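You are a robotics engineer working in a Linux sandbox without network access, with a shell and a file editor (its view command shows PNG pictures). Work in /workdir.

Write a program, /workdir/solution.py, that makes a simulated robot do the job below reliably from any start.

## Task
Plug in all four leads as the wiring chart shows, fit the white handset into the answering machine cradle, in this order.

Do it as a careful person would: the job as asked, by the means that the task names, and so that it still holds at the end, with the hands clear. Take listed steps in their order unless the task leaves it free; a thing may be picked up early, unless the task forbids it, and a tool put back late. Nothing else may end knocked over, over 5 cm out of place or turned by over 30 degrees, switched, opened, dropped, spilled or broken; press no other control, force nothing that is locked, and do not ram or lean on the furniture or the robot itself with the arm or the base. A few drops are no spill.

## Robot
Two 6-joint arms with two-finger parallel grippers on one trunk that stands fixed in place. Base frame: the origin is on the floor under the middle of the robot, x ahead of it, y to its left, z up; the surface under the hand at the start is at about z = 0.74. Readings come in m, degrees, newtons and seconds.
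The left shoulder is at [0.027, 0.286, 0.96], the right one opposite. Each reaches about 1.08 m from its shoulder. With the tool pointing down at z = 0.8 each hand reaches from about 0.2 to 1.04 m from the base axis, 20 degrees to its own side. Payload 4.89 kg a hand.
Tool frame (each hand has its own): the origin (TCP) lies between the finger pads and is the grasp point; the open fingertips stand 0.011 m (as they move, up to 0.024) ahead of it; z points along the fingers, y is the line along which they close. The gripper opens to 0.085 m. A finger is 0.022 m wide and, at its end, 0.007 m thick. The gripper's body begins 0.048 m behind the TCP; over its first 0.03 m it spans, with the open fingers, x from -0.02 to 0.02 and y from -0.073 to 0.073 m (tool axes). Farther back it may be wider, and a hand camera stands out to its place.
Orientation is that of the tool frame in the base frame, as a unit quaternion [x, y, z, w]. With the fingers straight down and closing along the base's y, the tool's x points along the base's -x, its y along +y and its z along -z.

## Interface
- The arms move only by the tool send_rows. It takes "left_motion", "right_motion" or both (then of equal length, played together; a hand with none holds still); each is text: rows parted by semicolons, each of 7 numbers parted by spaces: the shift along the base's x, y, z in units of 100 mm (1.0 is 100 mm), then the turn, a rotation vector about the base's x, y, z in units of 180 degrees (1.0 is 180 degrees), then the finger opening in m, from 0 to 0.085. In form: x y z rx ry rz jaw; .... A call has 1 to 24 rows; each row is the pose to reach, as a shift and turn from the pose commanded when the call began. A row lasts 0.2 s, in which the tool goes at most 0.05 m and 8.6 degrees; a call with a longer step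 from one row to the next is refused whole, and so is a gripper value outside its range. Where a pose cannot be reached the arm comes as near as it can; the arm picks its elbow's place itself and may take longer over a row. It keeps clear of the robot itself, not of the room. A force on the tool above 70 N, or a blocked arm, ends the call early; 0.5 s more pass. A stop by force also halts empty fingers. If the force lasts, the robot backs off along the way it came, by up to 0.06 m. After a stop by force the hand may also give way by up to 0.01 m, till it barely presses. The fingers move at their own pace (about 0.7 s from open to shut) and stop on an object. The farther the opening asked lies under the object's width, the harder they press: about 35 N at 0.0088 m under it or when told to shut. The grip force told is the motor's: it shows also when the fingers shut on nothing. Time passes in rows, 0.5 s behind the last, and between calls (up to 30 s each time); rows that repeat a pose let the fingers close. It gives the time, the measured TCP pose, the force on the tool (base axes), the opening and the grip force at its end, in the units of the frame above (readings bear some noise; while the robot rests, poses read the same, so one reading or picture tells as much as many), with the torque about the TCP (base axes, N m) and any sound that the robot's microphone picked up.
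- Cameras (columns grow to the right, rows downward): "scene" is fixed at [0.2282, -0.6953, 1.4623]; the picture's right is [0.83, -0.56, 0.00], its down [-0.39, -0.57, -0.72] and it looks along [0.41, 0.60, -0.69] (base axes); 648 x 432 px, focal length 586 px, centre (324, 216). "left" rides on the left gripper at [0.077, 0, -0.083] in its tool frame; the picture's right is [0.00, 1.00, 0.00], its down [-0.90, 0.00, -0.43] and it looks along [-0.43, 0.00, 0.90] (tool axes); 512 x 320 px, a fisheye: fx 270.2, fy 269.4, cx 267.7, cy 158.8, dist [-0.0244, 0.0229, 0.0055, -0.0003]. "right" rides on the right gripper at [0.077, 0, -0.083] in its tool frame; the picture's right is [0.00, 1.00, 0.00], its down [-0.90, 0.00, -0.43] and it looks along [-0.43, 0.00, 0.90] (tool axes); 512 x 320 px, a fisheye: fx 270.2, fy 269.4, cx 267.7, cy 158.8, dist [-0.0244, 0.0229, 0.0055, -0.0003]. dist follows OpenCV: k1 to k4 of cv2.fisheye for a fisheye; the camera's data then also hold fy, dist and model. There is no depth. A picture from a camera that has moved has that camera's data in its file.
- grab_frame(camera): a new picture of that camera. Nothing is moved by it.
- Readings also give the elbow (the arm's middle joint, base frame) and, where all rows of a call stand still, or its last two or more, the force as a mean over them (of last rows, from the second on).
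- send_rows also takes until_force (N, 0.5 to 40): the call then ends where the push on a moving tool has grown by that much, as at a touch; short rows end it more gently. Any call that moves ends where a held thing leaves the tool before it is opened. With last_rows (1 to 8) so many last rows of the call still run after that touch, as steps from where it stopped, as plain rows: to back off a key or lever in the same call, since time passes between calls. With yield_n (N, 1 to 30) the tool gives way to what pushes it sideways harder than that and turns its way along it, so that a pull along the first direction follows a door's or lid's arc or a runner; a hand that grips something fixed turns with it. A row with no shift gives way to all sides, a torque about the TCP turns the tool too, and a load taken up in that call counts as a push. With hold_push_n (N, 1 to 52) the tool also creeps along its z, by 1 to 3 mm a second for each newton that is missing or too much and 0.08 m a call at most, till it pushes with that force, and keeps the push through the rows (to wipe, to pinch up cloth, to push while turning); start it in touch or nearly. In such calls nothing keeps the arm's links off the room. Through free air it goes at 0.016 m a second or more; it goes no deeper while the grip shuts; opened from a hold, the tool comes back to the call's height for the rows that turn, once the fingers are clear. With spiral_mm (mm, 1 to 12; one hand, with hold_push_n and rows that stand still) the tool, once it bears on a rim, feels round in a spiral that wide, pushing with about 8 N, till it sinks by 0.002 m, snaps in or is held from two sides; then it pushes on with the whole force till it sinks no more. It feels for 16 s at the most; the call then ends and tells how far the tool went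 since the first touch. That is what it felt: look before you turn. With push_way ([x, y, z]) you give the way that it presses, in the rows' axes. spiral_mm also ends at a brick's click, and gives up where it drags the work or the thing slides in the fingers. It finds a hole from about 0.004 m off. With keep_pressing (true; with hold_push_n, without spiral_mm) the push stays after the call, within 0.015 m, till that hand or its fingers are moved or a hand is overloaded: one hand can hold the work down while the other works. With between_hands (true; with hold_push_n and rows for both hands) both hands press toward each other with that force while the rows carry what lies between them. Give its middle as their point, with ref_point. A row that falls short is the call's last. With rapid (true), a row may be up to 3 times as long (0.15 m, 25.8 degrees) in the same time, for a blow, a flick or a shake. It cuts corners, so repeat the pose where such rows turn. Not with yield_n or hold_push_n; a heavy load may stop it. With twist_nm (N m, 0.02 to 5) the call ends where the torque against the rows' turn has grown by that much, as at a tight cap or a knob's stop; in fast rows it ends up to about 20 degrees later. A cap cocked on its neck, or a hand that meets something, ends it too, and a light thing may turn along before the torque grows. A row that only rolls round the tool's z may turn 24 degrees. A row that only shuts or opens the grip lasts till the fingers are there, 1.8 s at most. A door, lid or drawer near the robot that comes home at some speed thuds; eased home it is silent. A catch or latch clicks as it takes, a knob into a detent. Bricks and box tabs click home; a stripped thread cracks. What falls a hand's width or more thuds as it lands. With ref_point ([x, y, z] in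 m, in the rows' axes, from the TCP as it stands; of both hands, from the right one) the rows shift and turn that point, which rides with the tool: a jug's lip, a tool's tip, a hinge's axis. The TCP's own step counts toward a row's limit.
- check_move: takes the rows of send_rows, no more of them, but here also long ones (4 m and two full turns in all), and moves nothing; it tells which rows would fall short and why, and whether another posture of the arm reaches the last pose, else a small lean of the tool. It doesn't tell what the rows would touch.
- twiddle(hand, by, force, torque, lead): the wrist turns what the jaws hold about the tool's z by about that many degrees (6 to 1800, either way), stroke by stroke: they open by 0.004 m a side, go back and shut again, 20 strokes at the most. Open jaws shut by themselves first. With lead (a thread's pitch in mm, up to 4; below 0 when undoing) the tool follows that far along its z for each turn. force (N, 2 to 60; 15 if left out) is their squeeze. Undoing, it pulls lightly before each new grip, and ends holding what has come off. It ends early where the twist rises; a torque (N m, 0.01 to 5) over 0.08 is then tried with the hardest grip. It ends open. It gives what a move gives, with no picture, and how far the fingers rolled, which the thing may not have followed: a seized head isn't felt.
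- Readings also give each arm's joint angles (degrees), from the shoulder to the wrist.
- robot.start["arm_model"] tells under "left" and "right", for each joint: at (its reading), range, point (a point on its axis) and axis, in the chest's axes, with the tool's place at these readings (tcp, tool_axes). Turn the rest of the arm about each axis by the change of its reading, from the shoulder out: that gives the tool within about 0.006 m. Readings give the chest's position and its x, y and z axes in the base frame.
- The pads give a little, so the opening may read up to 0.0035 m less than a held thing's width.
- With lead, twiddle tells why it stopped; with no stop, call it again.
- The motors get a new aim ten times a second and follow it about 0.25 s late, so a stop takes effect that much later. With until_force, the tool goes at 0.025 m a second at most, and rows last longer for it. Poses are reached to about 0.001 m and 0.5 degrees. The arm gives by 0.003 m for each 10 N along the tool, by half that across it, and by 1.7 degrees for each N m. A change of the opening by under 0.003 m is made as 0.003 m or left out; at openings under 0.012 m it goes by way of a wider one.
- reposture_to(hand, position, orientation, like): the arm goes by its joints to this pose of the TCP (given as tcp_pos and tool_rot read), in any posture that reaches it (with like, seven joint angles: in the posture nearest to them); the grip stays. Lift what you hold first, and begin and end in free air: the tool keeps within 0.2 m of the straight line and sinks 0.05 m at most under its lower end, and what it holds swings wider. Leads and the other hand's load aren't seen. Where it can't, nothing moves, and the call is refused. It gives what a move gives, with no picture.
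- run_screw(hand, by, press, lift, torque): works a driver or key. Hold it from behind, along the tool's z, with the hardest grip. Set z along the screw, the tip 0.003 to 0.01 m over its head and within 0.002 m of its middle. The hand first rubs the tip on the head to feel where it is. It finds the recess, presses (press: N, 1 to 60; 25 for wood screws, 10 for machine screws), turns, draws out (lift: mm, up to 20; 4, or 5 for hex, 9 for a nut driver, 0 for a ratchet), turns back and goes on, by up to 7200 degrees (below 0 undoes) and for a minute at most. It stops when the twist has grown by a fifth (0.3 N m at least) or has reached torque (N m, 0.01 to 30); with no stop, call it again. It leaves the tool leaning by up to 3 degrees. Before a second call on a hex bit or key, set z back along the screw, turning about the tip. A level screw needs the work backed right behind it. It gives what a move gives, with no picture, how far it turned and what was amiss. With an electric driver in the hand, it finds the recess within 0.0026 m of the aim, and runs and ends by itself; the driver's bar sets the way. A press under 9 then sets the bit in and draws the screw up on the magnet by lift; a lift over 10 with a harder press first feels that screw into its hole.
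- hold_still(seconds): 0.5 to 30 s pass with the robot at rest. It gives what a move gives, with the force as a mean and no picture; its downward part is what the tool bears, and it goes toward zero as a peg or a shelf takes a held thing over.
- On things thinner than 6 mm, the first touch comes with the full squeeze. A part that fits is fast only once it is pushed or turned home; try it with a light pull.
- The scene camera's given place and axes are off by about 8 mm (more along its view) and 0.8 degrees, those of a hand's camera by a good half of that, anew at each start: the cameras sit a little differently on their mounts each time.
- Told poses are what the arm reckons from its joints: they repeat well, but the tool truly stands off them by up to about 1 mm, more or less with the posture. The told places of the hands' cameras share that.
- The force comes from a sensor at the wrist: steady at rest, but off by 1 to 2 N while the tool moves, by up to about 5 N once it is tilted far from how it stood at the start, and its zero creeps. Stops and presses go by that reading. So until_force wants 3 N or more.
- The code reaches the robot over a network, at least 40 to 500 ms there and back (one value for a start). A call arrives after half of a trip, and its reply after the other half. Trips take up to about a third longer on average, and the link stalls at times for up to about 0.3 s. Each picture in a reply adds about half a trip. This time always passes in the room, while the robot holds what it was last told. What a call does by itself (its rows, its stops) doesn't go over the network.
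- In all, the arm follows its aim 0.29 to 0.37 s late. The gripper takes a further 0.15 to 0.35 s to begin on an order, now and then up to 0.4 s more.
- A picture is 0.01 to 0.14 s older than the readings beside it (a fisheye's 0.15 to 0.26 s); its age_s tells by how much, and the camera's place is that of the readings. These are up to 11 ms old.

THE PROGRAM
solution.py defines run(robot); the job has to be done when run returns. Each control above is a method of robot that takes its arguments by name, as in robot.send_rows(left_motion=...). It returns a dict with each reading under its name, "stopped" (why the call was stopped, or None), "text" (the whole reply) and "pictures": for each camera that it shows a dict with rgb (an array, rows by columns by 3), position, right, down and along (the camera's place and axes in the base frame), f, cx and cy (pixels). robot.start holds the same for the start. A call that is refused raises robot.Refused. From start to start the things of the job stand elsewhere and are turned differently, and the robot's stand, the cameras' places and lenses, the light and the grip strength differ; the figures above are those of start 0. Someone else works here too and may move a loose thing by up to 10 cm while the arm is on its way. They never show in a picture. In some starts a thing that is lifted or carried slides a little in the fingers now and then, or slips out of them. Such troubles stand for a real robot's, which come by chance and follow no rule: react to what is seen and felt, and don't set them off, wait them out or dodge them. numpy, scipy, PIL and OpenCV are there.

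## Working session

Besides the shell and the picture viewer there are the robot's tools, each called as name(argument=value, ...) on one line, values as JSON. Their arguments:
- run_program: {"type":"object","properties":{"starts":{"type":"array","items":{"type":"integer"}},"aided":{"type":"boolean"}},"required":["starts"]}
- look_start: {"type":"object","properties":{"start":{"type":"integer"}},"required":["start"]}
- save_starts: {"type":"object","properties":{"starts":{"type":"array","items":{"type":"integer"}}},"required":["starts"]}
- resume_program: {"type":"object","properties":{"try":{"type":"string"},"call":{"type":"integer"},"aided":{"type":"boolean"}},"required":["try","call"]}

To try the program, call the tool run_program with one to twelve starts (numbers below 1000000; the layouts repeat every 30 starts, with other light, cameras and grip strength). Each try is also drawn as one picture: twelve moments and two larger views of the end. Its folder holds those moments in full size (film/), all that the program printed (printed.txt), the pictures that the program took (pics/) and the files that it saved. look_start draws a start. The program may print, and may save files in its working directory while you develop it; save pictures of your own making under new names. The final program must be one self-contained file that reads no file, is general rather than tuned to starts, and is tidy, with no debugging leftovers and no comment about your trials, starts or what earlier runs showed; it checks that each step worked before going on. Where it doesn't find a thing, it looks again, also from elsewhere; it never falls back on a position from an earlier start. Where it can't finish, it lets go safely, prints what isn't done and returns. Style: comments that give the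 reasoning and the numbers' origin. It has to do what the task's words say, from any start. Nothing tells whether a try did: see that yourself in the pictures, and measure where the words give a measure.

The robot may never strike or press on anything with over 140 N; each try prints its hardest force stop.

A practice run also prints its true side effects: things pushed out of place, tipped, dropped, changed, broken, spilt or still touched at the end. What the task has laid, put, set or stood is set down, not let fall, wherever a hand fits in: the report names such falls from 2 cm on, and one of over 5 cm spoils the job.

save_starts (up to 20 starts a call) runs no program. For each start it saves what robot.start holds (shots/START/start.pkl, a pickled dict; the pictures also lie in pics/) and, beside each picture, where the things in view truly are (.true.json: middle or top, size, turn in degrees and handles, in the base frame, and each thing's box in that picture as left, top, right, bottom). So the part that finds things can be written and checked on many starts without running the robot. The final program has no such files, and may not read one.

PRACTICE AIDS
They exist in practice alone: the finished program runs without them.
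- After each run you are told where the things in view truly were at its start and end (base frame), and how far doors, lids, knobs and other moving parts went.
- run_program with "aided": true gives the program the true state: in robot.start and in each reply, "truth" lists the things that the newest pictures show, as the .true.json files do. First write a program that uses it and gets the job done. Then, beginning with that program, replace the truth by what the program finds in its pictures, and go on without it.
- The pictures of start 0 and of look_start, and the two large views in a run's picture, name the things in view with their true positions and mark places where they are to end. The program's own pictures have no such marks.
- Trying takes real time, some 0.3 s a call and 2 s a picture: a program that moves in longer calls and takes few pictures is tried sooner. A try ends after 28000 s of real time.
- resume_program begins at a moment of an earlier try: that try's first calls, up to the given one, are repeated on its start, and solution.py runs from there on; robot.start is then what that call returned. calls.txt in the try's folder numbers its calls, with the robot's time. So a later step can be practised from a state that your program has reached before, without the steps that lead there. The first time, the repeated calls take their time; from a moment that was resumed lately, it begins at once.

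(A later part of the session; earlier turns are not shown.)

```bash
cd /workdir; cmp solution.py dev/solution_A.py && echo same; wc -l solution.py; ls runs | tail -25
```

```text
same
1149 solution.py
030_start286
030_start287
030_start288
030_start67
031_start1020
031_start1321
031_start1622
031_start1923
031_start2224
031_start2525
031_start2826
031_start3127
031_start3428
031_start3729
031_start4030
031_start4331
032_start4632
032_start4933
032_start5234
032_start5535
032_start5836
032_start6137
032_start6438
032_start6739
032_start7040
```

run_program(starts=[7341,7642,7943,8244,8545,8846,9147,9448,9749])

```text
start 7341: the program ran to its end; ended at 638 s after 283 calls; force stops 0; side effects: none; picture: runs/033_start7341/film.png
truly, at the start (base frame, m): grey lead middle [0.685, 0.392, 0.743]; grey plug middle [0.794, 0.382, 0.746], turned -114.0 degrees; grey plug middle [0.765, 0.316, 0.746], turned -114.0 degrees; green lead middle [0.659, -0.004, 0.743]; green plug middle [0.761, 0.04, 0.746], turned -86.0 degrees; green plug middle [0.766, -0.032, 0.746], turned -86.0 degrees; black lead middle [0.612, 0.154, 0.743]; black plug middle [0.718, 0.181, 0.746], turned -95.0 degrees; black plug middle [0.711, 0.109, 0.746], turned -95.0 degrees; black lead middle [0.62, -0.127, 0.743]; black plug middle [0.718, -0.08, 0.746], turned -83.0 degrees; black plug middle [0.726, -0.151, 0.746], turned -83.0 degrees; white handset middle [0.831, -0.304, 0.814], turned -127.0 degrees; answering machine cradle top [0.907, -0.015, 0.824], turned -90.0 degrees
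truly, at the end (base frame, m): grey lead middle [0.756, 0.312, 0.765]; grey plug middle [0.855, 0.375, 0.788], turned -90.0 degrees; grey plug middle [0.854, 0.25, 0.788], turned -90.0 degrees; green lead middle [0.762, 0.088, 0.765]; green plug middle [0.854, 0.18, 0.788], turned -90.0 degrees; green plug middle [0.854, -0.003, 0.788], turned -90.0 degrees; black lead middle [0.791, -0.035, 0.779]; black plug middle [0.853, 0.11, 0.787], turned -90.0 degrees; black plug middle [0.853, -0.18, 0.788], turned -91.0 degrees; black lead middle [0.762, -0.158, 0.764]; black plug middle [0.853, -0.067, 0.787], turned -90.0 degrees; black plug middle [0.853, -0.25, 0.788], turned -91.0 degrees; white handset middle [0.907, -0.015, 0.898], turned -89.0 degrees; answering machine cradle top [0.907, -0.015, 0.824], turned -90.0 degrees
All leads and the handset are in.

start 7642: the program ran to its end; ended at 652 s after 277 calls; force stops 0; side effects: none; picture: runs/033_start7642/film.png
truly, at the start (base frame, m): grey lead middle [0.46, 0.323, 0.743]; grey plug middle [0.532, 0.406, 0.746], turned -60.0 degrees; grey plug middle [0.568, 0.344, 0.746], turned -60.0 degrees; green lead middle [0.464, 0.144, 0.743]; green plug middle [0.574, 0.143, 0.746], turned -110.0 degrees; green plug middle [0.55, 0.075, 0.746], turned -110.0 degrees; black lead middle [0.508, 0.23, 0.743]; black plug middle [0.608, 0.271, 0.746], turned -87.0 degrees; black plug middle [0.612, 0.199, 0.746], turned -87.0 degrees; black lead middle [0.484, -0.193, 0.743]; black plug middle [0.581, -0.143, 0.746], turned -82.0 degrees; black plug middle [0.59, -0.214, 0.746], turned -82.0 degrees; white handset middle [0.719, -0.388, 0.814], turned 32.0 degrees; answering machine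 cradle top [0.73, 0.02, 0.824], turned -90.0 degrees
truly, at the end (base frame, m): grey lead middle [0.579, 0.348, 0.765]; grey plug middle [0.678, 0.41, 0.788], turned -90.0 degrees; grey plug middle [0.678, 0.285, 0.788], turned -90.0 degrees; green lead middle [0.586, 0.123, 0.765]; green plug middle [0.678, 0.215, 0.788], turned -90.0 degrees; green plug middle [0.678, 0.032, 0.788], turned -90.0 degrees; black lead middle [0.614, 0.0, 0.78]; black plug middle [0.676, 0.145, 0.788], turned -89.0 degrees; black plug middle [0.676, -0.144, 0.788], turned -91.0 degrees; black lead middle [0.585, -0.123, 0.764]; black plug middle [0.676, -0.032, 0.788], turned -90.0 degrees; black plug middle [0.676, -0.215, 0.788], turned -90.0 degrees; white handset middle [0.73, 0.021, 0.898], turned -90.0 degrees; answering machine cradle top [0.73, 0.02, 0.824], turned -90.0 degrees
All leads and the handset are in.

start 7943: the program ran to its end; ended at 561 s after 278 calls; force stops 0; side effects: none; picture: runs/033_start7943/film.png
truly, at the start (base frame, m): grey lead middle [0.488, 0.417, 0.743]; grey plug middle [0.596, 0.393, 0.746], turned -121.0 degrees; grey plug middle [0.558, 0.331, 0.746], turned -121.0 degrees; green lead middle [0.523, 0.0, 0.743]; green plug middle [0.633, -0.014, 0.746], turned -116.0 degrees; green plug middle [0.601, -0.079, 0.746], turned -116.0 degrees; black lead middle [0.476, 0.133, 0.743]; black plug middle [0.569, 0.19, 0.746], turned -78.0 degrees; black plug middle [0.584, 0.12, 0.746], turned -78.0 degrees; black lead middle [0.484, -0.211, 0.743]; black plug middle [0.593, -0.201, 0.746], turned -104.0 degrees; black plug middle [0.575, -0.271, 0.746], turned -104.0 degrees; white handset middle [0.596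, -0.409, 0.814], turned 129.0 degrees; answering machine cradle top [0.73, -0.05, 0.824], turned -90.0 degrees
truly, at the end (base frame, m): grey lead middle [0.579, 0.277, 0.765]; grey plug middle [0.678, 0.34, 0.788], turned -90.0 degrees; grey plug middle [0.678, 0.214, 0.788], turned -90.0 degrees; green lead middle [0.586, 0.053, 0.765]; green plug middle [0.678, 0.144, 0.788], turned -90.0 degrees; green plug middle [0.678, -0.039, 0.788], turned -90.0 degrees; black lead middle [0.615, -0.07, 0.78]; black plug middle [0.676, 0.075, 0.788], turned -91.0 degrees; black plug middle [0.676, -0.215, 0.788], turned -91.0 degrees; black lead middle [0.586, -0.194, 0.765]; black plug middle [0.676, -0.103, 0.788], turned -90.0 degrees; black plug middle [0.676, -0.285, 0.788], turned -90.0 degrees; white handset middle [0.729, -0.05, 0.898], turned -90.0 degrees; answering machine cradle top [0.73, -0.05, 0.824], turned -90.0 degrees
All leads and the handset are in.

start 8244: the program ran to its end; ended at 616 s after 278 calls; force stops 0; side effects: none; picture: runs/033_start8244/film.png
truly, at the start (base frame, m): grey lead middle [0.702, 0.401, 0.743]; grey plug middle [0.811, 0.381, 0.746], turned -120.0 degrees; grey plug middle [0.775, 0.318, 0.746], turned -120.0 degrees; green lead middle [0.705, -0.036, 0.743]; green plug middle [0.815, -0.038, 0.746], turned -110.0 degrees; green plug middle [0.79, -0.106, 0.746], turned -110.0 degrees; black lead middle [0.677, 0.188, 0.743]; black plug middle [0.783, 0.166, 0.746], turned -122.0 degrees; black plug middle [0.746, 0.104, 0.746], turned -122.0 degrees; black lead middle [0.699, -0.261, 0.743]; black plug middle [0.78, -0.19, 0.746], turned -67.0 degrees; black plug middle [0.809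, -0.256, 0.746], turned -67.0 degrees; white handset middle [0.701, -0.326, 0.814], turned 100.0 degrees; answering machine cradle top [0.942, -0.051, 0.824], turned -90.0 degrees
truly, at the end (base frame, m): grey lead middle [0.791, 0.277, 0.766]; grey plug middle [0.89, 0.34, 0.788], turned -90.0 degrees; grey plug middle [0.89, 0.215, 0.788], turned -90.0 degrees; green lead middle [0.798, 0.053, 0.765]; green plug middle [0.89, 0.144, 0.788], turned -90.0 degrees; green plug middle [0.89, -0.039, 0.788], turned -90.0 degrees; black lead middle [0.827, -0.07, 0.78]; black plug middle [0.888, 0.075, 0.788], turned -90.0 degrees; black plug middle [0.888, -0.215, 0.788], turned -91.0 degrees; black lead middle [0.798, -0.193, 0.765]; black plug middle [0.888, -0.103, 0.788], turned -90.0 degrees; black plug middle [0.888, -0.285, 0.788], turned -90.0 degrees; white handset middle [0.942, -0.052, 0.898], turned -90.0 degrees; answering machine cradle top [0.942, -0.051, 0.824], turned -90.0 degrees
All leads and the handset are in.

start 8545: the program ran to its end; ended at 675 s after 281 calls; force stops 0; side effects: none; picture: runs/033_start8545/film.png
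truly, at the start (base frame, m): grey lead middle [0.481, 0.293, 0.742]; grey plug middle [0.564, 0.366, 0.746], turned -67.0 degrees; grey plug middle [0.591, 0.299, 0.746], turned -67.0 degrees; green lead middle [0.551, 0.055, 0.743]; green plug middle [0.659, 0.077, 0.746], turned -97.0 degrees; green plug middle [0.65, 0.006, 0.746], turned -97.0 degrees; black lead middle [0.586, 0.169, 0.743]; black plug middle [0.651, 0.257, 0.746], turned -56.0 degrees; black plug middle [0.691, 0.197, 0.746], turned -56.0 degrees; black lead middle [0.582, -0.124, 0.743]; black plug middle [0.677, -0.07, 0.746], turned -80.0 degrees; black plug middle [0.69, -0.141, 0.746], turned -80.0 degrees; white handset middle [0.721, -0.232, 0.814], turned 175.0 degrees; answering machine cradle top [0.8, 0.02, 0.824], turned -90.0 degrees
truly, at the end (base frame, m): grey lead middle [0.65, 0.347, 0.766]; grey plug middle [0.748, 0.41, 0.788], turned -90.0 degrees; grey plug middle [0.749, 0.285, 0.788], turned -90.0 degrees; green lead middle [0.656, 0.123, 0.765]; green plug middle [0.748, 0.215, 0.788], turned -90.0 degrees; green plug middle [0.748, 0.032, 0.788], turned -90.0 degrees; black lead middle [0.685, 0.001, 0.78]; black plug middle [0.747, 0.145, 0.788], turned -90.0 degrees; black plug middle [0.747, -0.144, 0.788], turned -91.0 degrees; black lead middle [0.656, -0.123, 0.764]; black plug middle [0.747, -0.032, 0.787], turned -90.0 degrees; black plug middle [0.747, -0.215, 0.788], turned -90.0 degrees; white handset middle [0.801, 0.02, 0.898], turned -90.0 degrees; answering machine cradle top [0.8, 0.02, 0.824], turned -90.0 degrees
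All leads and the handset are in.

start 8846: the program ran to its end; ended at 540 s after 281 calls; force stops 0; side effects: none; picture: runs/033_start8846/film.png
truly, at the start (base frame, m): grey lead middle [0.465, 0.336, 0.743]; grey plug middle [0.558, 0.396, 0.746], turned -76.0 degrees; grey plug middle [0.575, 0.326, 0.746], turned -76.0 degrees; green lead middle [0.536, -0.005, 0.743]; green plug middle [0.641, -0.037, 0.746], turned -126.0 degrees; green plug middle [0.599, -0.095, 0.746], turned -126.0 degrees; black lead middle [0.508, 0.237, 0.743]; black plug middle [0.616, 0.243, 0.746], turned -106.0 degrees; black plug middle [0.597, 0.174, 0.746], turned -106.0 degrees; black lead middle [0.514, -0.24, 0.743]; black plug middle [0.59, -0.163, 0.746], turned -64.0 degrees; black plug middle [0.621, -0.227, 0.746], turned -64.0 degrees; white handset middle [0.732, -0.413, 0.814], turned 60.0 degrees; answering machine cradle top [0.73, -0.05, 0.824], turned -90.0 degrees; wiring chart middle [0.962, 0.037, 0.873], turned -90.0 degrees
truly, at the end (base frame, m): grey lead middle [0.579, 0.277, 0.766]; grey plug middle [0.678, 0.34, 0.788], turned -90.0 degrees; grey plug middle [0.678, 0.215, 0.788], turned -90.0 degrees; green lead middle [0.586, 0.053, 0.765]; green plug middle [0.678, 0.144, 0.788], turned -90.0 degrees; green plug middle [0.678, -0.039, 0.788], turned -90.0 degrees; black lead middle [0.615, -0.07, 0.78]; black plug middle [0.676, 0.075, 0.788], turned -91.0 degrees; black plug middle [0.676, -0.215, 0.788], turned -91.0 degrees; black lead middle [0.586, -0.194, 0.765]; black plug middle [0.676, -0.103, 0.788], turned -90.0 degrees; black plug middle [0.676, -0.286, 0.787], turned -90.0 degrees; white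 handset middle [0.729, -0.051, 0.898], turned -90.0 degrees; answering machine cradle top [0.73, -0.05, 0.824], turned -90.0 degrees
All leads and the handset are in.

start 9147: the program ran to its end; ended at 565 s after 276 calls; force stops 0; side effects: none; picture: runs/033_start9147/film.png
truly, at the start (base frame, m): grey lead middle [0.566, 0.241, 0.743]; grey plug middle [0.667, 0.286, 0.746], turned -85.0 degrees; grey plug middle [0.673, 0.214, 0.746], turned -85.0 degrees; green lead middle [0.579, -0.149, 0.743]; green plug middle [0.673, -0.091, 0.746], turned -77.0 degrees; green plug middle [0.689, -0.162, 0.746], turned -77.0 degrees; black lead middle [0.557, -0.006, 0.743]; black plug middle [0.646, 0.055, 0.746], turned -75.0 degrees; black plug middle [0.665, -0.015, 0.746], turned -75.0 degrees; black lead middle [0.554, -0.278, 0.743]; black plug middle [0.654, -0.235, 0.746], turned -86.0 degrees; black plug middle [0.659, -0.307, 0.746], turned -86.0 degrees; white handset middle [0.722, -0.476, 0.814], turned -4.0 degrees; answering machine cradle top [0.836, -0.157, 0.824], turned -90.0 degrees
truly, at the end (base frame, m): grey lead middle [0.685, 0.171, 0.765]; grey plug middle [0.784, 0.233, 0.788], turned -90.0 degrees; grey plug middle [0.784, 0.108, 0.788], turned -90.0 degrees; green lead middle [0.692, -0.053, 0.765]; green plug middle [0.784, 0.039, 0.788], turned -90.0 degrees; green plug middle [0.784, -0.144, 0.788], turned -90.0 degrees; black lead middle [0.72, -0.176, 0.78]; black plug middle [0.782, -0.032, 0.788], turned -90.0 degrees; black plug middle [0.782, -0.321, 0.788], turned -91.0 degrees; black lead middle [0.692, -0.3, 0.765]; black plug middle [0.782, -0.209, 0.788], turned -90.0 degrees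; black plug middle [0.782, -0.391, 0.788], turned -90.0 degrees; white handset middle [0.835, -0.157, 0.898], turned -90.0 degrees; answering machine cradle top [0.836, -0.157, 0.824], turned -90.0 degrees
All leads and the handset are in.

start 9448: the program ran to its end; ended at 636 s after 280 calls; force stops 0; side effects: none; picture: runs/033_start9448/film.png
truly, at the start (base frame, m): grey lead middle [0.601, 0.52, 0.743]; grey plug middle [0.711, 0.514, 0.746], turned -112.0 degrees; grey plug middle [0.684, 0.447, 0.746], turned -112.0 degrees; green lead middle [0.609, 0.042, 0.744]; green plug middle [0.703, 0.102, 0.746], turned -75.0 degrees; green plug middle [0.717, 0.031, 0.746], turned -77.0 degrees; black lead middle [0.561, 0.234, 0.743]; black plug middle [0.669, 0.22, 0.746], turned -117.0 degrees; black plug middle [0.637, 0.156, 0.746], turned -117.0 degrees; black lead middle [0.516, 0.004, 0.742]; black plug middle [0.622, -0.018, 0.747], turned -126.0 degrees; black plug middle [0.585, -0.081, 0.746], turned -122.0 degrees; white handset middle [0.752, -0.192, 0.814], turned -112.0 degrees; answering machine cradle top [0.836, 0.056, 0.824], turned -90.0 degrees
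truly, at the end (base frame, m): grey lead middle [0.685, 0.383, 0.765]; grey plug middle [0.784, 0.446, 0.788], turned -90.0 degrees; grey plug middle [0.784, 0.32, 0.788], turned -90.0 degrees; green lead middle [0.692, 0.155, 0.764]; green plug middle [0.784, 0.25, 0.788], turned -89.0 degrees; green plug middle [0.784, 0.068, 0.788], turned -90.0 degrees; black lead middle [0.721, 0.036, 0.78]; black plug middle [0.782, 0.18, 0.788], turned -90.0 degrees; black plug middle [0.782, -0.109, 0.788], turned -91.0 degrees; black lead middle [0.692, -0.092, 0.765]; black plug middle [0.782, 0.004, 0.788], turned -90.0 degrees; black plug middle [0.782, -0.179, 0.788], turned -90.0 degrees; white handset middle [0.835, 0.057, 0.898], turned -89.0 degrees; answering machine cradle top [0.836, 0.056, 0.824], turned -90.0 degrees
All leads and the handset are in.

start 9749: the program ran to its end; ended at 569 s after 289 calls; force stops 0; side effects: none; picture: runs/033_start9749/film.png
truly, at the start (base frame, m): grey lead middle [0.577, 0.227, 0.743]; grey plug middle [0.675, 0.278, 0.746], turned -82.0 degrees; grey plug middle [0.686, 0.207, 0.746], turned -82.0 degrees; green lead middle [0.559, -0.093, 0.743]; green plug middle [0.668, -0.082, 0.746], turned -104.0 degrees; green plug middle [0.652, -0.152, 0.746], turned -104.0 degrees; black lead middle [0.605, 0.086, 0.743]; black plug middle [0.713, 0.073, 0.746], turned -116.0 degrees; black plug middle [0.681, 0.009, 0.746], turned -116.0 degrees; black lead middle [0.591, -0.238, 0.743]; black plug middle [0.7, -0.236, 0.746], turned -108.0 degrees; black plug middle [0.677, -0.304, 0.746], turned -108.0 degrees; white handset middle [0.759, -0.22, 0.814], turned 131.0 degrees; answering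 machine cradle top [0.836, -0.157, 0.824], turned -90.0 degrees
truly, at the end (base frame, m): grey lead middle [0.685, 0.171, 0.766]; grey plug middle [0.784, 0.234, 0.788], turned -90.0 degrees; grey plug middle [0.784, 0.108, 0.788], turned -90.0 degrees; green lead middle [0.692, -0.053, 0.765]; green plug middle [0.784, 0.039, 0.788], turned -90.0 degrees; green plug middle [0.784, -0.145, 0.788], turned -90.0 degrees; black lead middle [0.72, -0.176, 0.78]; black plug middle [0.782, -0.031, 0.788], turned -90.0 degrees; black plug middle [0.782, -0.321, 0.788], turned -91.0 degrees; black lead middle [0.691, -0.3, 0.764]; black plug middle [0.782, -0.209, 0.787], turned -90.0 degrees; black plug middle [0.782, -0.391, 0.788], turned -90.0 degrees; white handset middle [0.836, -0.158, 0.898], turned -90.0 degrees; answering machine cradle top [0.836, -0.157, 0.824], turned -90.0 degrees
All leads and the handset are in.
```

View /workdir/runs/033_start8846/film.png

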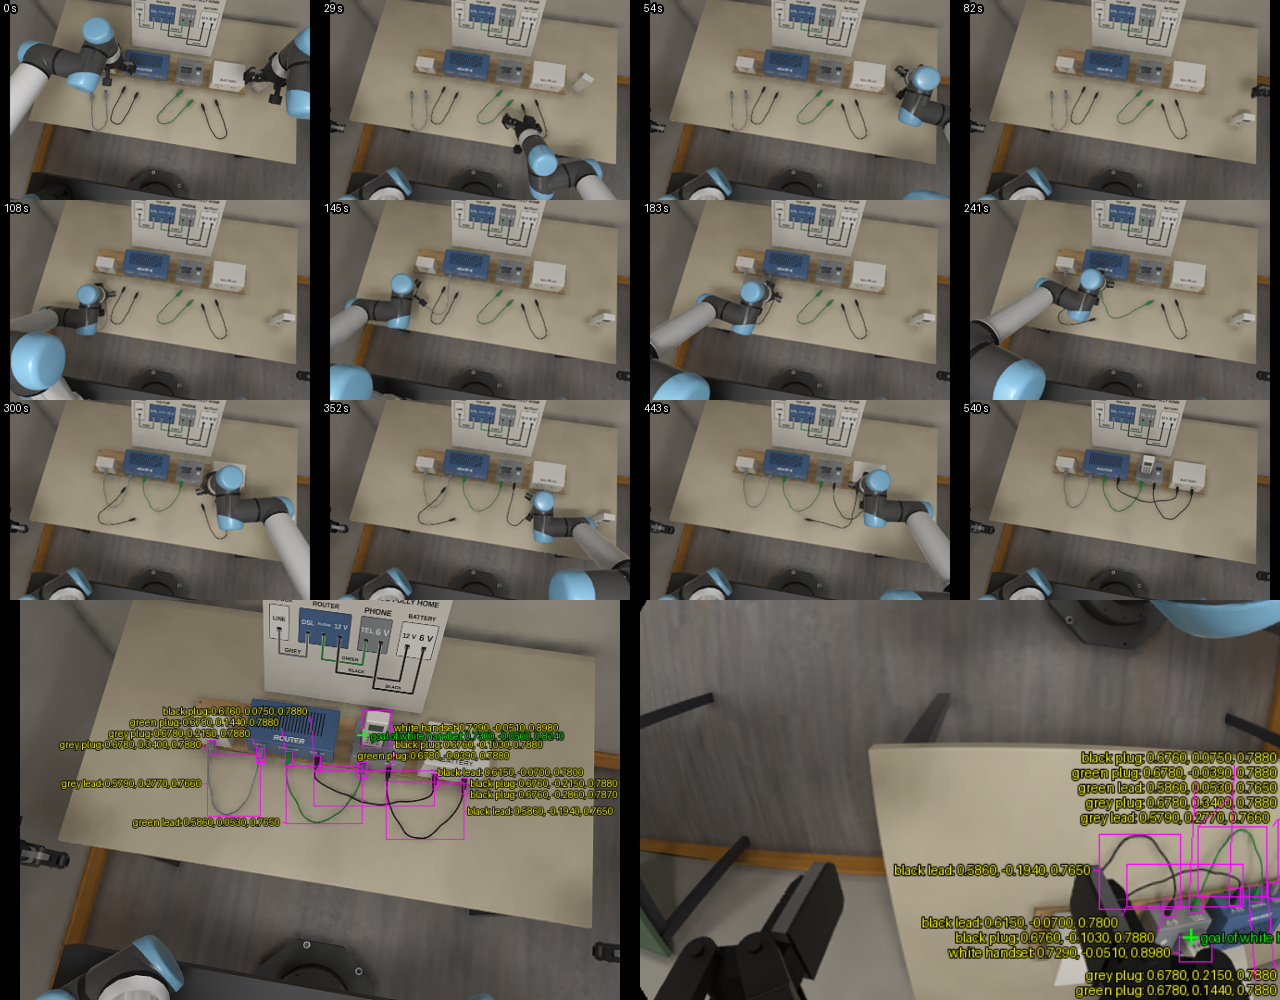

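```bash
cd /workdir; ls runs/033_start8846 runs/033_start8846/film; ls runs/033_start8846/pics | head -20; ls runs/033_start8846/pics | wc -l; head -30 runs/033_start8846/calls.txt; sed -n 1,140p solution.py
```

```text
runs/033_start8846:
calls.txt
film
film.png
pics
printed.txt
solution.py

runs/033_start8846/film:
00_0s.png
01_29s.png
02_54s.png
03_82s.png
04_108s.png
05_145s.png
06_183s.png
07_241s.png
08_300s.png
09_352s.png
10_443s.png
11_540s.png
000_left.json
000_left.png
000_right.json
000_right.png
000_scene.json
000_scene.png
003_left.json
003_left.png
006_left.json
006_left.png
008_left.json
008_left.png
010_left.json
010_left.png
013_left.json
013_left.png
015_left.json
015_left.png
017_left.json
017_left.png
144
1 2.5 s send_rows
2 4.7 s send_rows
3 4.8 s grab_frame
4 7.2 s send_rows
5 7.3 s grab_frame
6 9.8 s send_rows
7 9.8 s grab_frame
8 12.1 s send_rows
9 12.2 s grab_frame
10 14.4 s send_rows
11 14.5 s grab_frame
12 16.8 s send_rows
13 16.9 s grab_frame
14 18.8 s send_rows
15 18.8 s grab_frame
16 21.1 s send_rows
17 21.2 s grab_frame
18 25.4 s send_rows
19 28.7 s send_rows
20 28.9 s grab_frame
21 31.4 s send_rows
22 31.4 s grab_frame
23 33.7 s send_rows
24 33.8 s grab_frame
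25 36.0 s send_rows
26 36.1 s grab_frame
27 38.4 s send_rows
28 38.4 s grab_frame
29 40.3 s send_rows
30 40.4 s grab_frame
"""Plug in the four leads as the wiring chart shows, then fit the handset into its cradle.

The devices sit on one fixed board that stands square to the robot. Its eight sockets serve as a
calibration target: a few pictures give both the board's place and each hand camera's true mount.
Plugs and handset are then found by fitting their outlines to the pictures.

Lengths are in m and angles in degrees, unless a comment says otherwise. Places "from the board"
start on the table, in the plane of the devices' front faces, level with the cradle's middle.
Sizes of things and colour limits are measured from the robot's own pictures and finger readings.
"""
from collections import namedtuple
from functools import cached_property, lru_cache
from itertools import product

import cv2
import numpy as np
from scipy.optimize import least_squares
from scipy.spatial import ConvexHull
from scipy.spatial.transform import Rotation


# ------------------------------------------------------------------------------------ geometry

def wrap(angle):
    return (angle + 180) % 360 - 180


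def turn(yaw, pitch=0.0, roll=0.0):
    """Axes of a thing whose x heads toward yaw, with its nose pitched up."""
    return Rotation.from_euler("ZYX", [yaw, -pitch, roll], degrees=True).as_matrix()


def heading(yaw):
    return turn(yaw)[:, 0]


def box(x, y, z):
    """Every combination of these coordinates, given in mm, as points in m."""
    return np.array(list(product(x, y, z)), float) / 1000


def rod(*rings):
    """Hull points of a round part along x, from its (x, diameter) rings in mm, in m."""
    around = np.linspace(0, 2 * np.pi, 12, endpoint=False)
    return np.array([(x, d / 2 * np.cos(a), d / 2 * np.sin(a))
                     for x, d in rings for a in around]) / 1000


def ramp(values, low, high):
    return np.clip((values - low) / (high - low), 0, 1)


# ---------------------------------------------------------------------- the things of the job

TABLE = 0.74
UP = np.array([0.0, 0.0, 1.0])

# From the board: the table top's corners, and what covers it (the devices, the chart's stand).
TABLE_TOP = np.array([[-0.298, -0.567], [0.40, 0.72]])
BOARD = [box((-2, 135), (-282, 442), (0, 112)), box((130, 420), (-140, 310), (0, 130))]
ROUTER_MIDDLE = np.array([0.058, 0.193, 0.051])
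CRADLE_FLOOR = np.array([0.040, 0.0, 0.084])
CRADLE_DEPTH = 0.026

# Each socket's y from the board and its form; all lie at one height.
SOCKETS = {"LINE": (0.390, "square"), "DSL": (0.265, "square"),
           "PHONE": (0.195, "square"), "router 12 V": (0.125, "round"),
           "TEL": (0.012, "square"), "machine 6 V": (-0.052, "round"),
           "battery 12 V": (-0.165, "round"), "battery 6 V": (-0.235, "round")}
SOCKET_HEIGHT = 0.048

# The wiring chart: each lead's colour, its sockets from left to right, and the y from the board
# at which to begin looking for it. Of the black leads the left, longer one carries the 12 V.
Lead = namedtuple("Lead", "colour sockets home")
GREY = Lead("grey", ("LINE", "DSL"), 0.36)
GREEN = Lead("green", ("PHONE", "TEL"), 0.04)
SIX_VOLT = Lead("black", ("machine 6 V", "battery 6 V"), -0.14)
TWELVE_VOLT = Lead("black", ("router 12 V", "battery 12 V"), 0.18)

# A shape has convex parts round its middle, which lies at a height over the table. A coarse
# search tries it on a grid (step) with weighted probe points, and keeps finds some way apart.
Shape = namedtuple("Shape", "colour parts height probes weights step apart")
Thing = namedtuple("Thing", "shape centre yaw score")


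def plug_shape(colour, parts, height):
    """A plug pointing along x: its colour on body and cord, but not beside or ahead of them."""
    groups = [(box((-9, 0, 9), (-4, 0, 4), [0]), 0.7), (box((-18, -23, -30), [0], [0]), 0.3),
              (box((-8, 0, 8), (-14, 14), [0]), -0.5), (box([-23], (-9, 9), [0]), -0.3),
              (box([34], [0], [0]), -0.15)]
    weights = np.concatenate([np.full(len(points), sum_ / len(points)) for points, sum_ in groups])
    probes = np.vstack([points for points, _ in groups])
    return Shape(colour, parts, height, probes, weights, 0.002, 0.018)


def block_shape(colour, size, height, step=0.005, apart=0.03):
    """A block of this size in mm, probed about every 35 mm just inside its faces."""
    probes = box(*[np.linspace(-0.42 * s, 0.42 * s, 2 + round(s / 35)) for s in size])
    return Shape(colour, [box(*[(-s / 2, s / 2) for s in size])], height,
                 probes, np.full(len(probes), 1 / len(probes)), step, apart)


RELIEF, BODY = rod((-25, 6), (-13, 8)), box((-13, 13), (-7.5, 7.5), (-6, 6))
PLUGS = {"grey": plug_shape("grey", [BODY, RELIEF, box((13, 19), (-5.8, 5.8), (-4, 4))], 0.006),
         "green": plug_shape("green", [BODY, RELIEF], 0.006),
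         "black": plug_shape("black", [rod((-13, 13), (13, 13)), RELIEF], 0.0065)}
ROUTER = block_shape("blue", (110, 210, 78), ROUTER_MIDDLE[2], step=0.01, apart=0.08)

# The handset standing (its keypad faces -x, its display is near the top) or lying along x.
STANDING = block_shape("white", (28, 48, 148), 0.074)
FLAT = block_shape("white", (148, 48, 28), 0.014)
ON_EDGE = block_shape("white", (148, 28, 48), 0.024)
FRONT = box([-14], range(-20, 21), range(-52, 66)).reshape(41, -1, 3)
DISPLAY = box([-14], range(-10, 11, 2), range(38, 54, 2)).reshape(11, -1, 3)


def socket_place(board, name):
    return board + [0, SOCKETS[name][0], SOCKET_HEIGHT]


def width(shape):
    """What the fingers span when they take a thing from its sides."""
    return np.ptp(shape.parts[0][:, 1])


# -------------------------------------------------------------------------------------- seeing

def bend(angle, dist):
    """OpenCV's fisheye law: the radius, in focal lengths, of a ray at this angle (radians)."""
    return angle * np.polyval([*dist[::-1], 1], angle ** 2)


@lru_cache
def lens_rays(shape, fx, fy, cx, cy, dist):
    """The direction of every pixel in the camera's axes."""
    rows, columns = np.indices(shape)
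    x, y = (columns - cx) / fx, (rows - cy) / fy
    radius = np.maximum(np.hypot(x, y), 1e-9)
    angles = np.linspace(0, 1.5, 600)
    angle = np.interp(radius, bend(angles, dist), angles)
```

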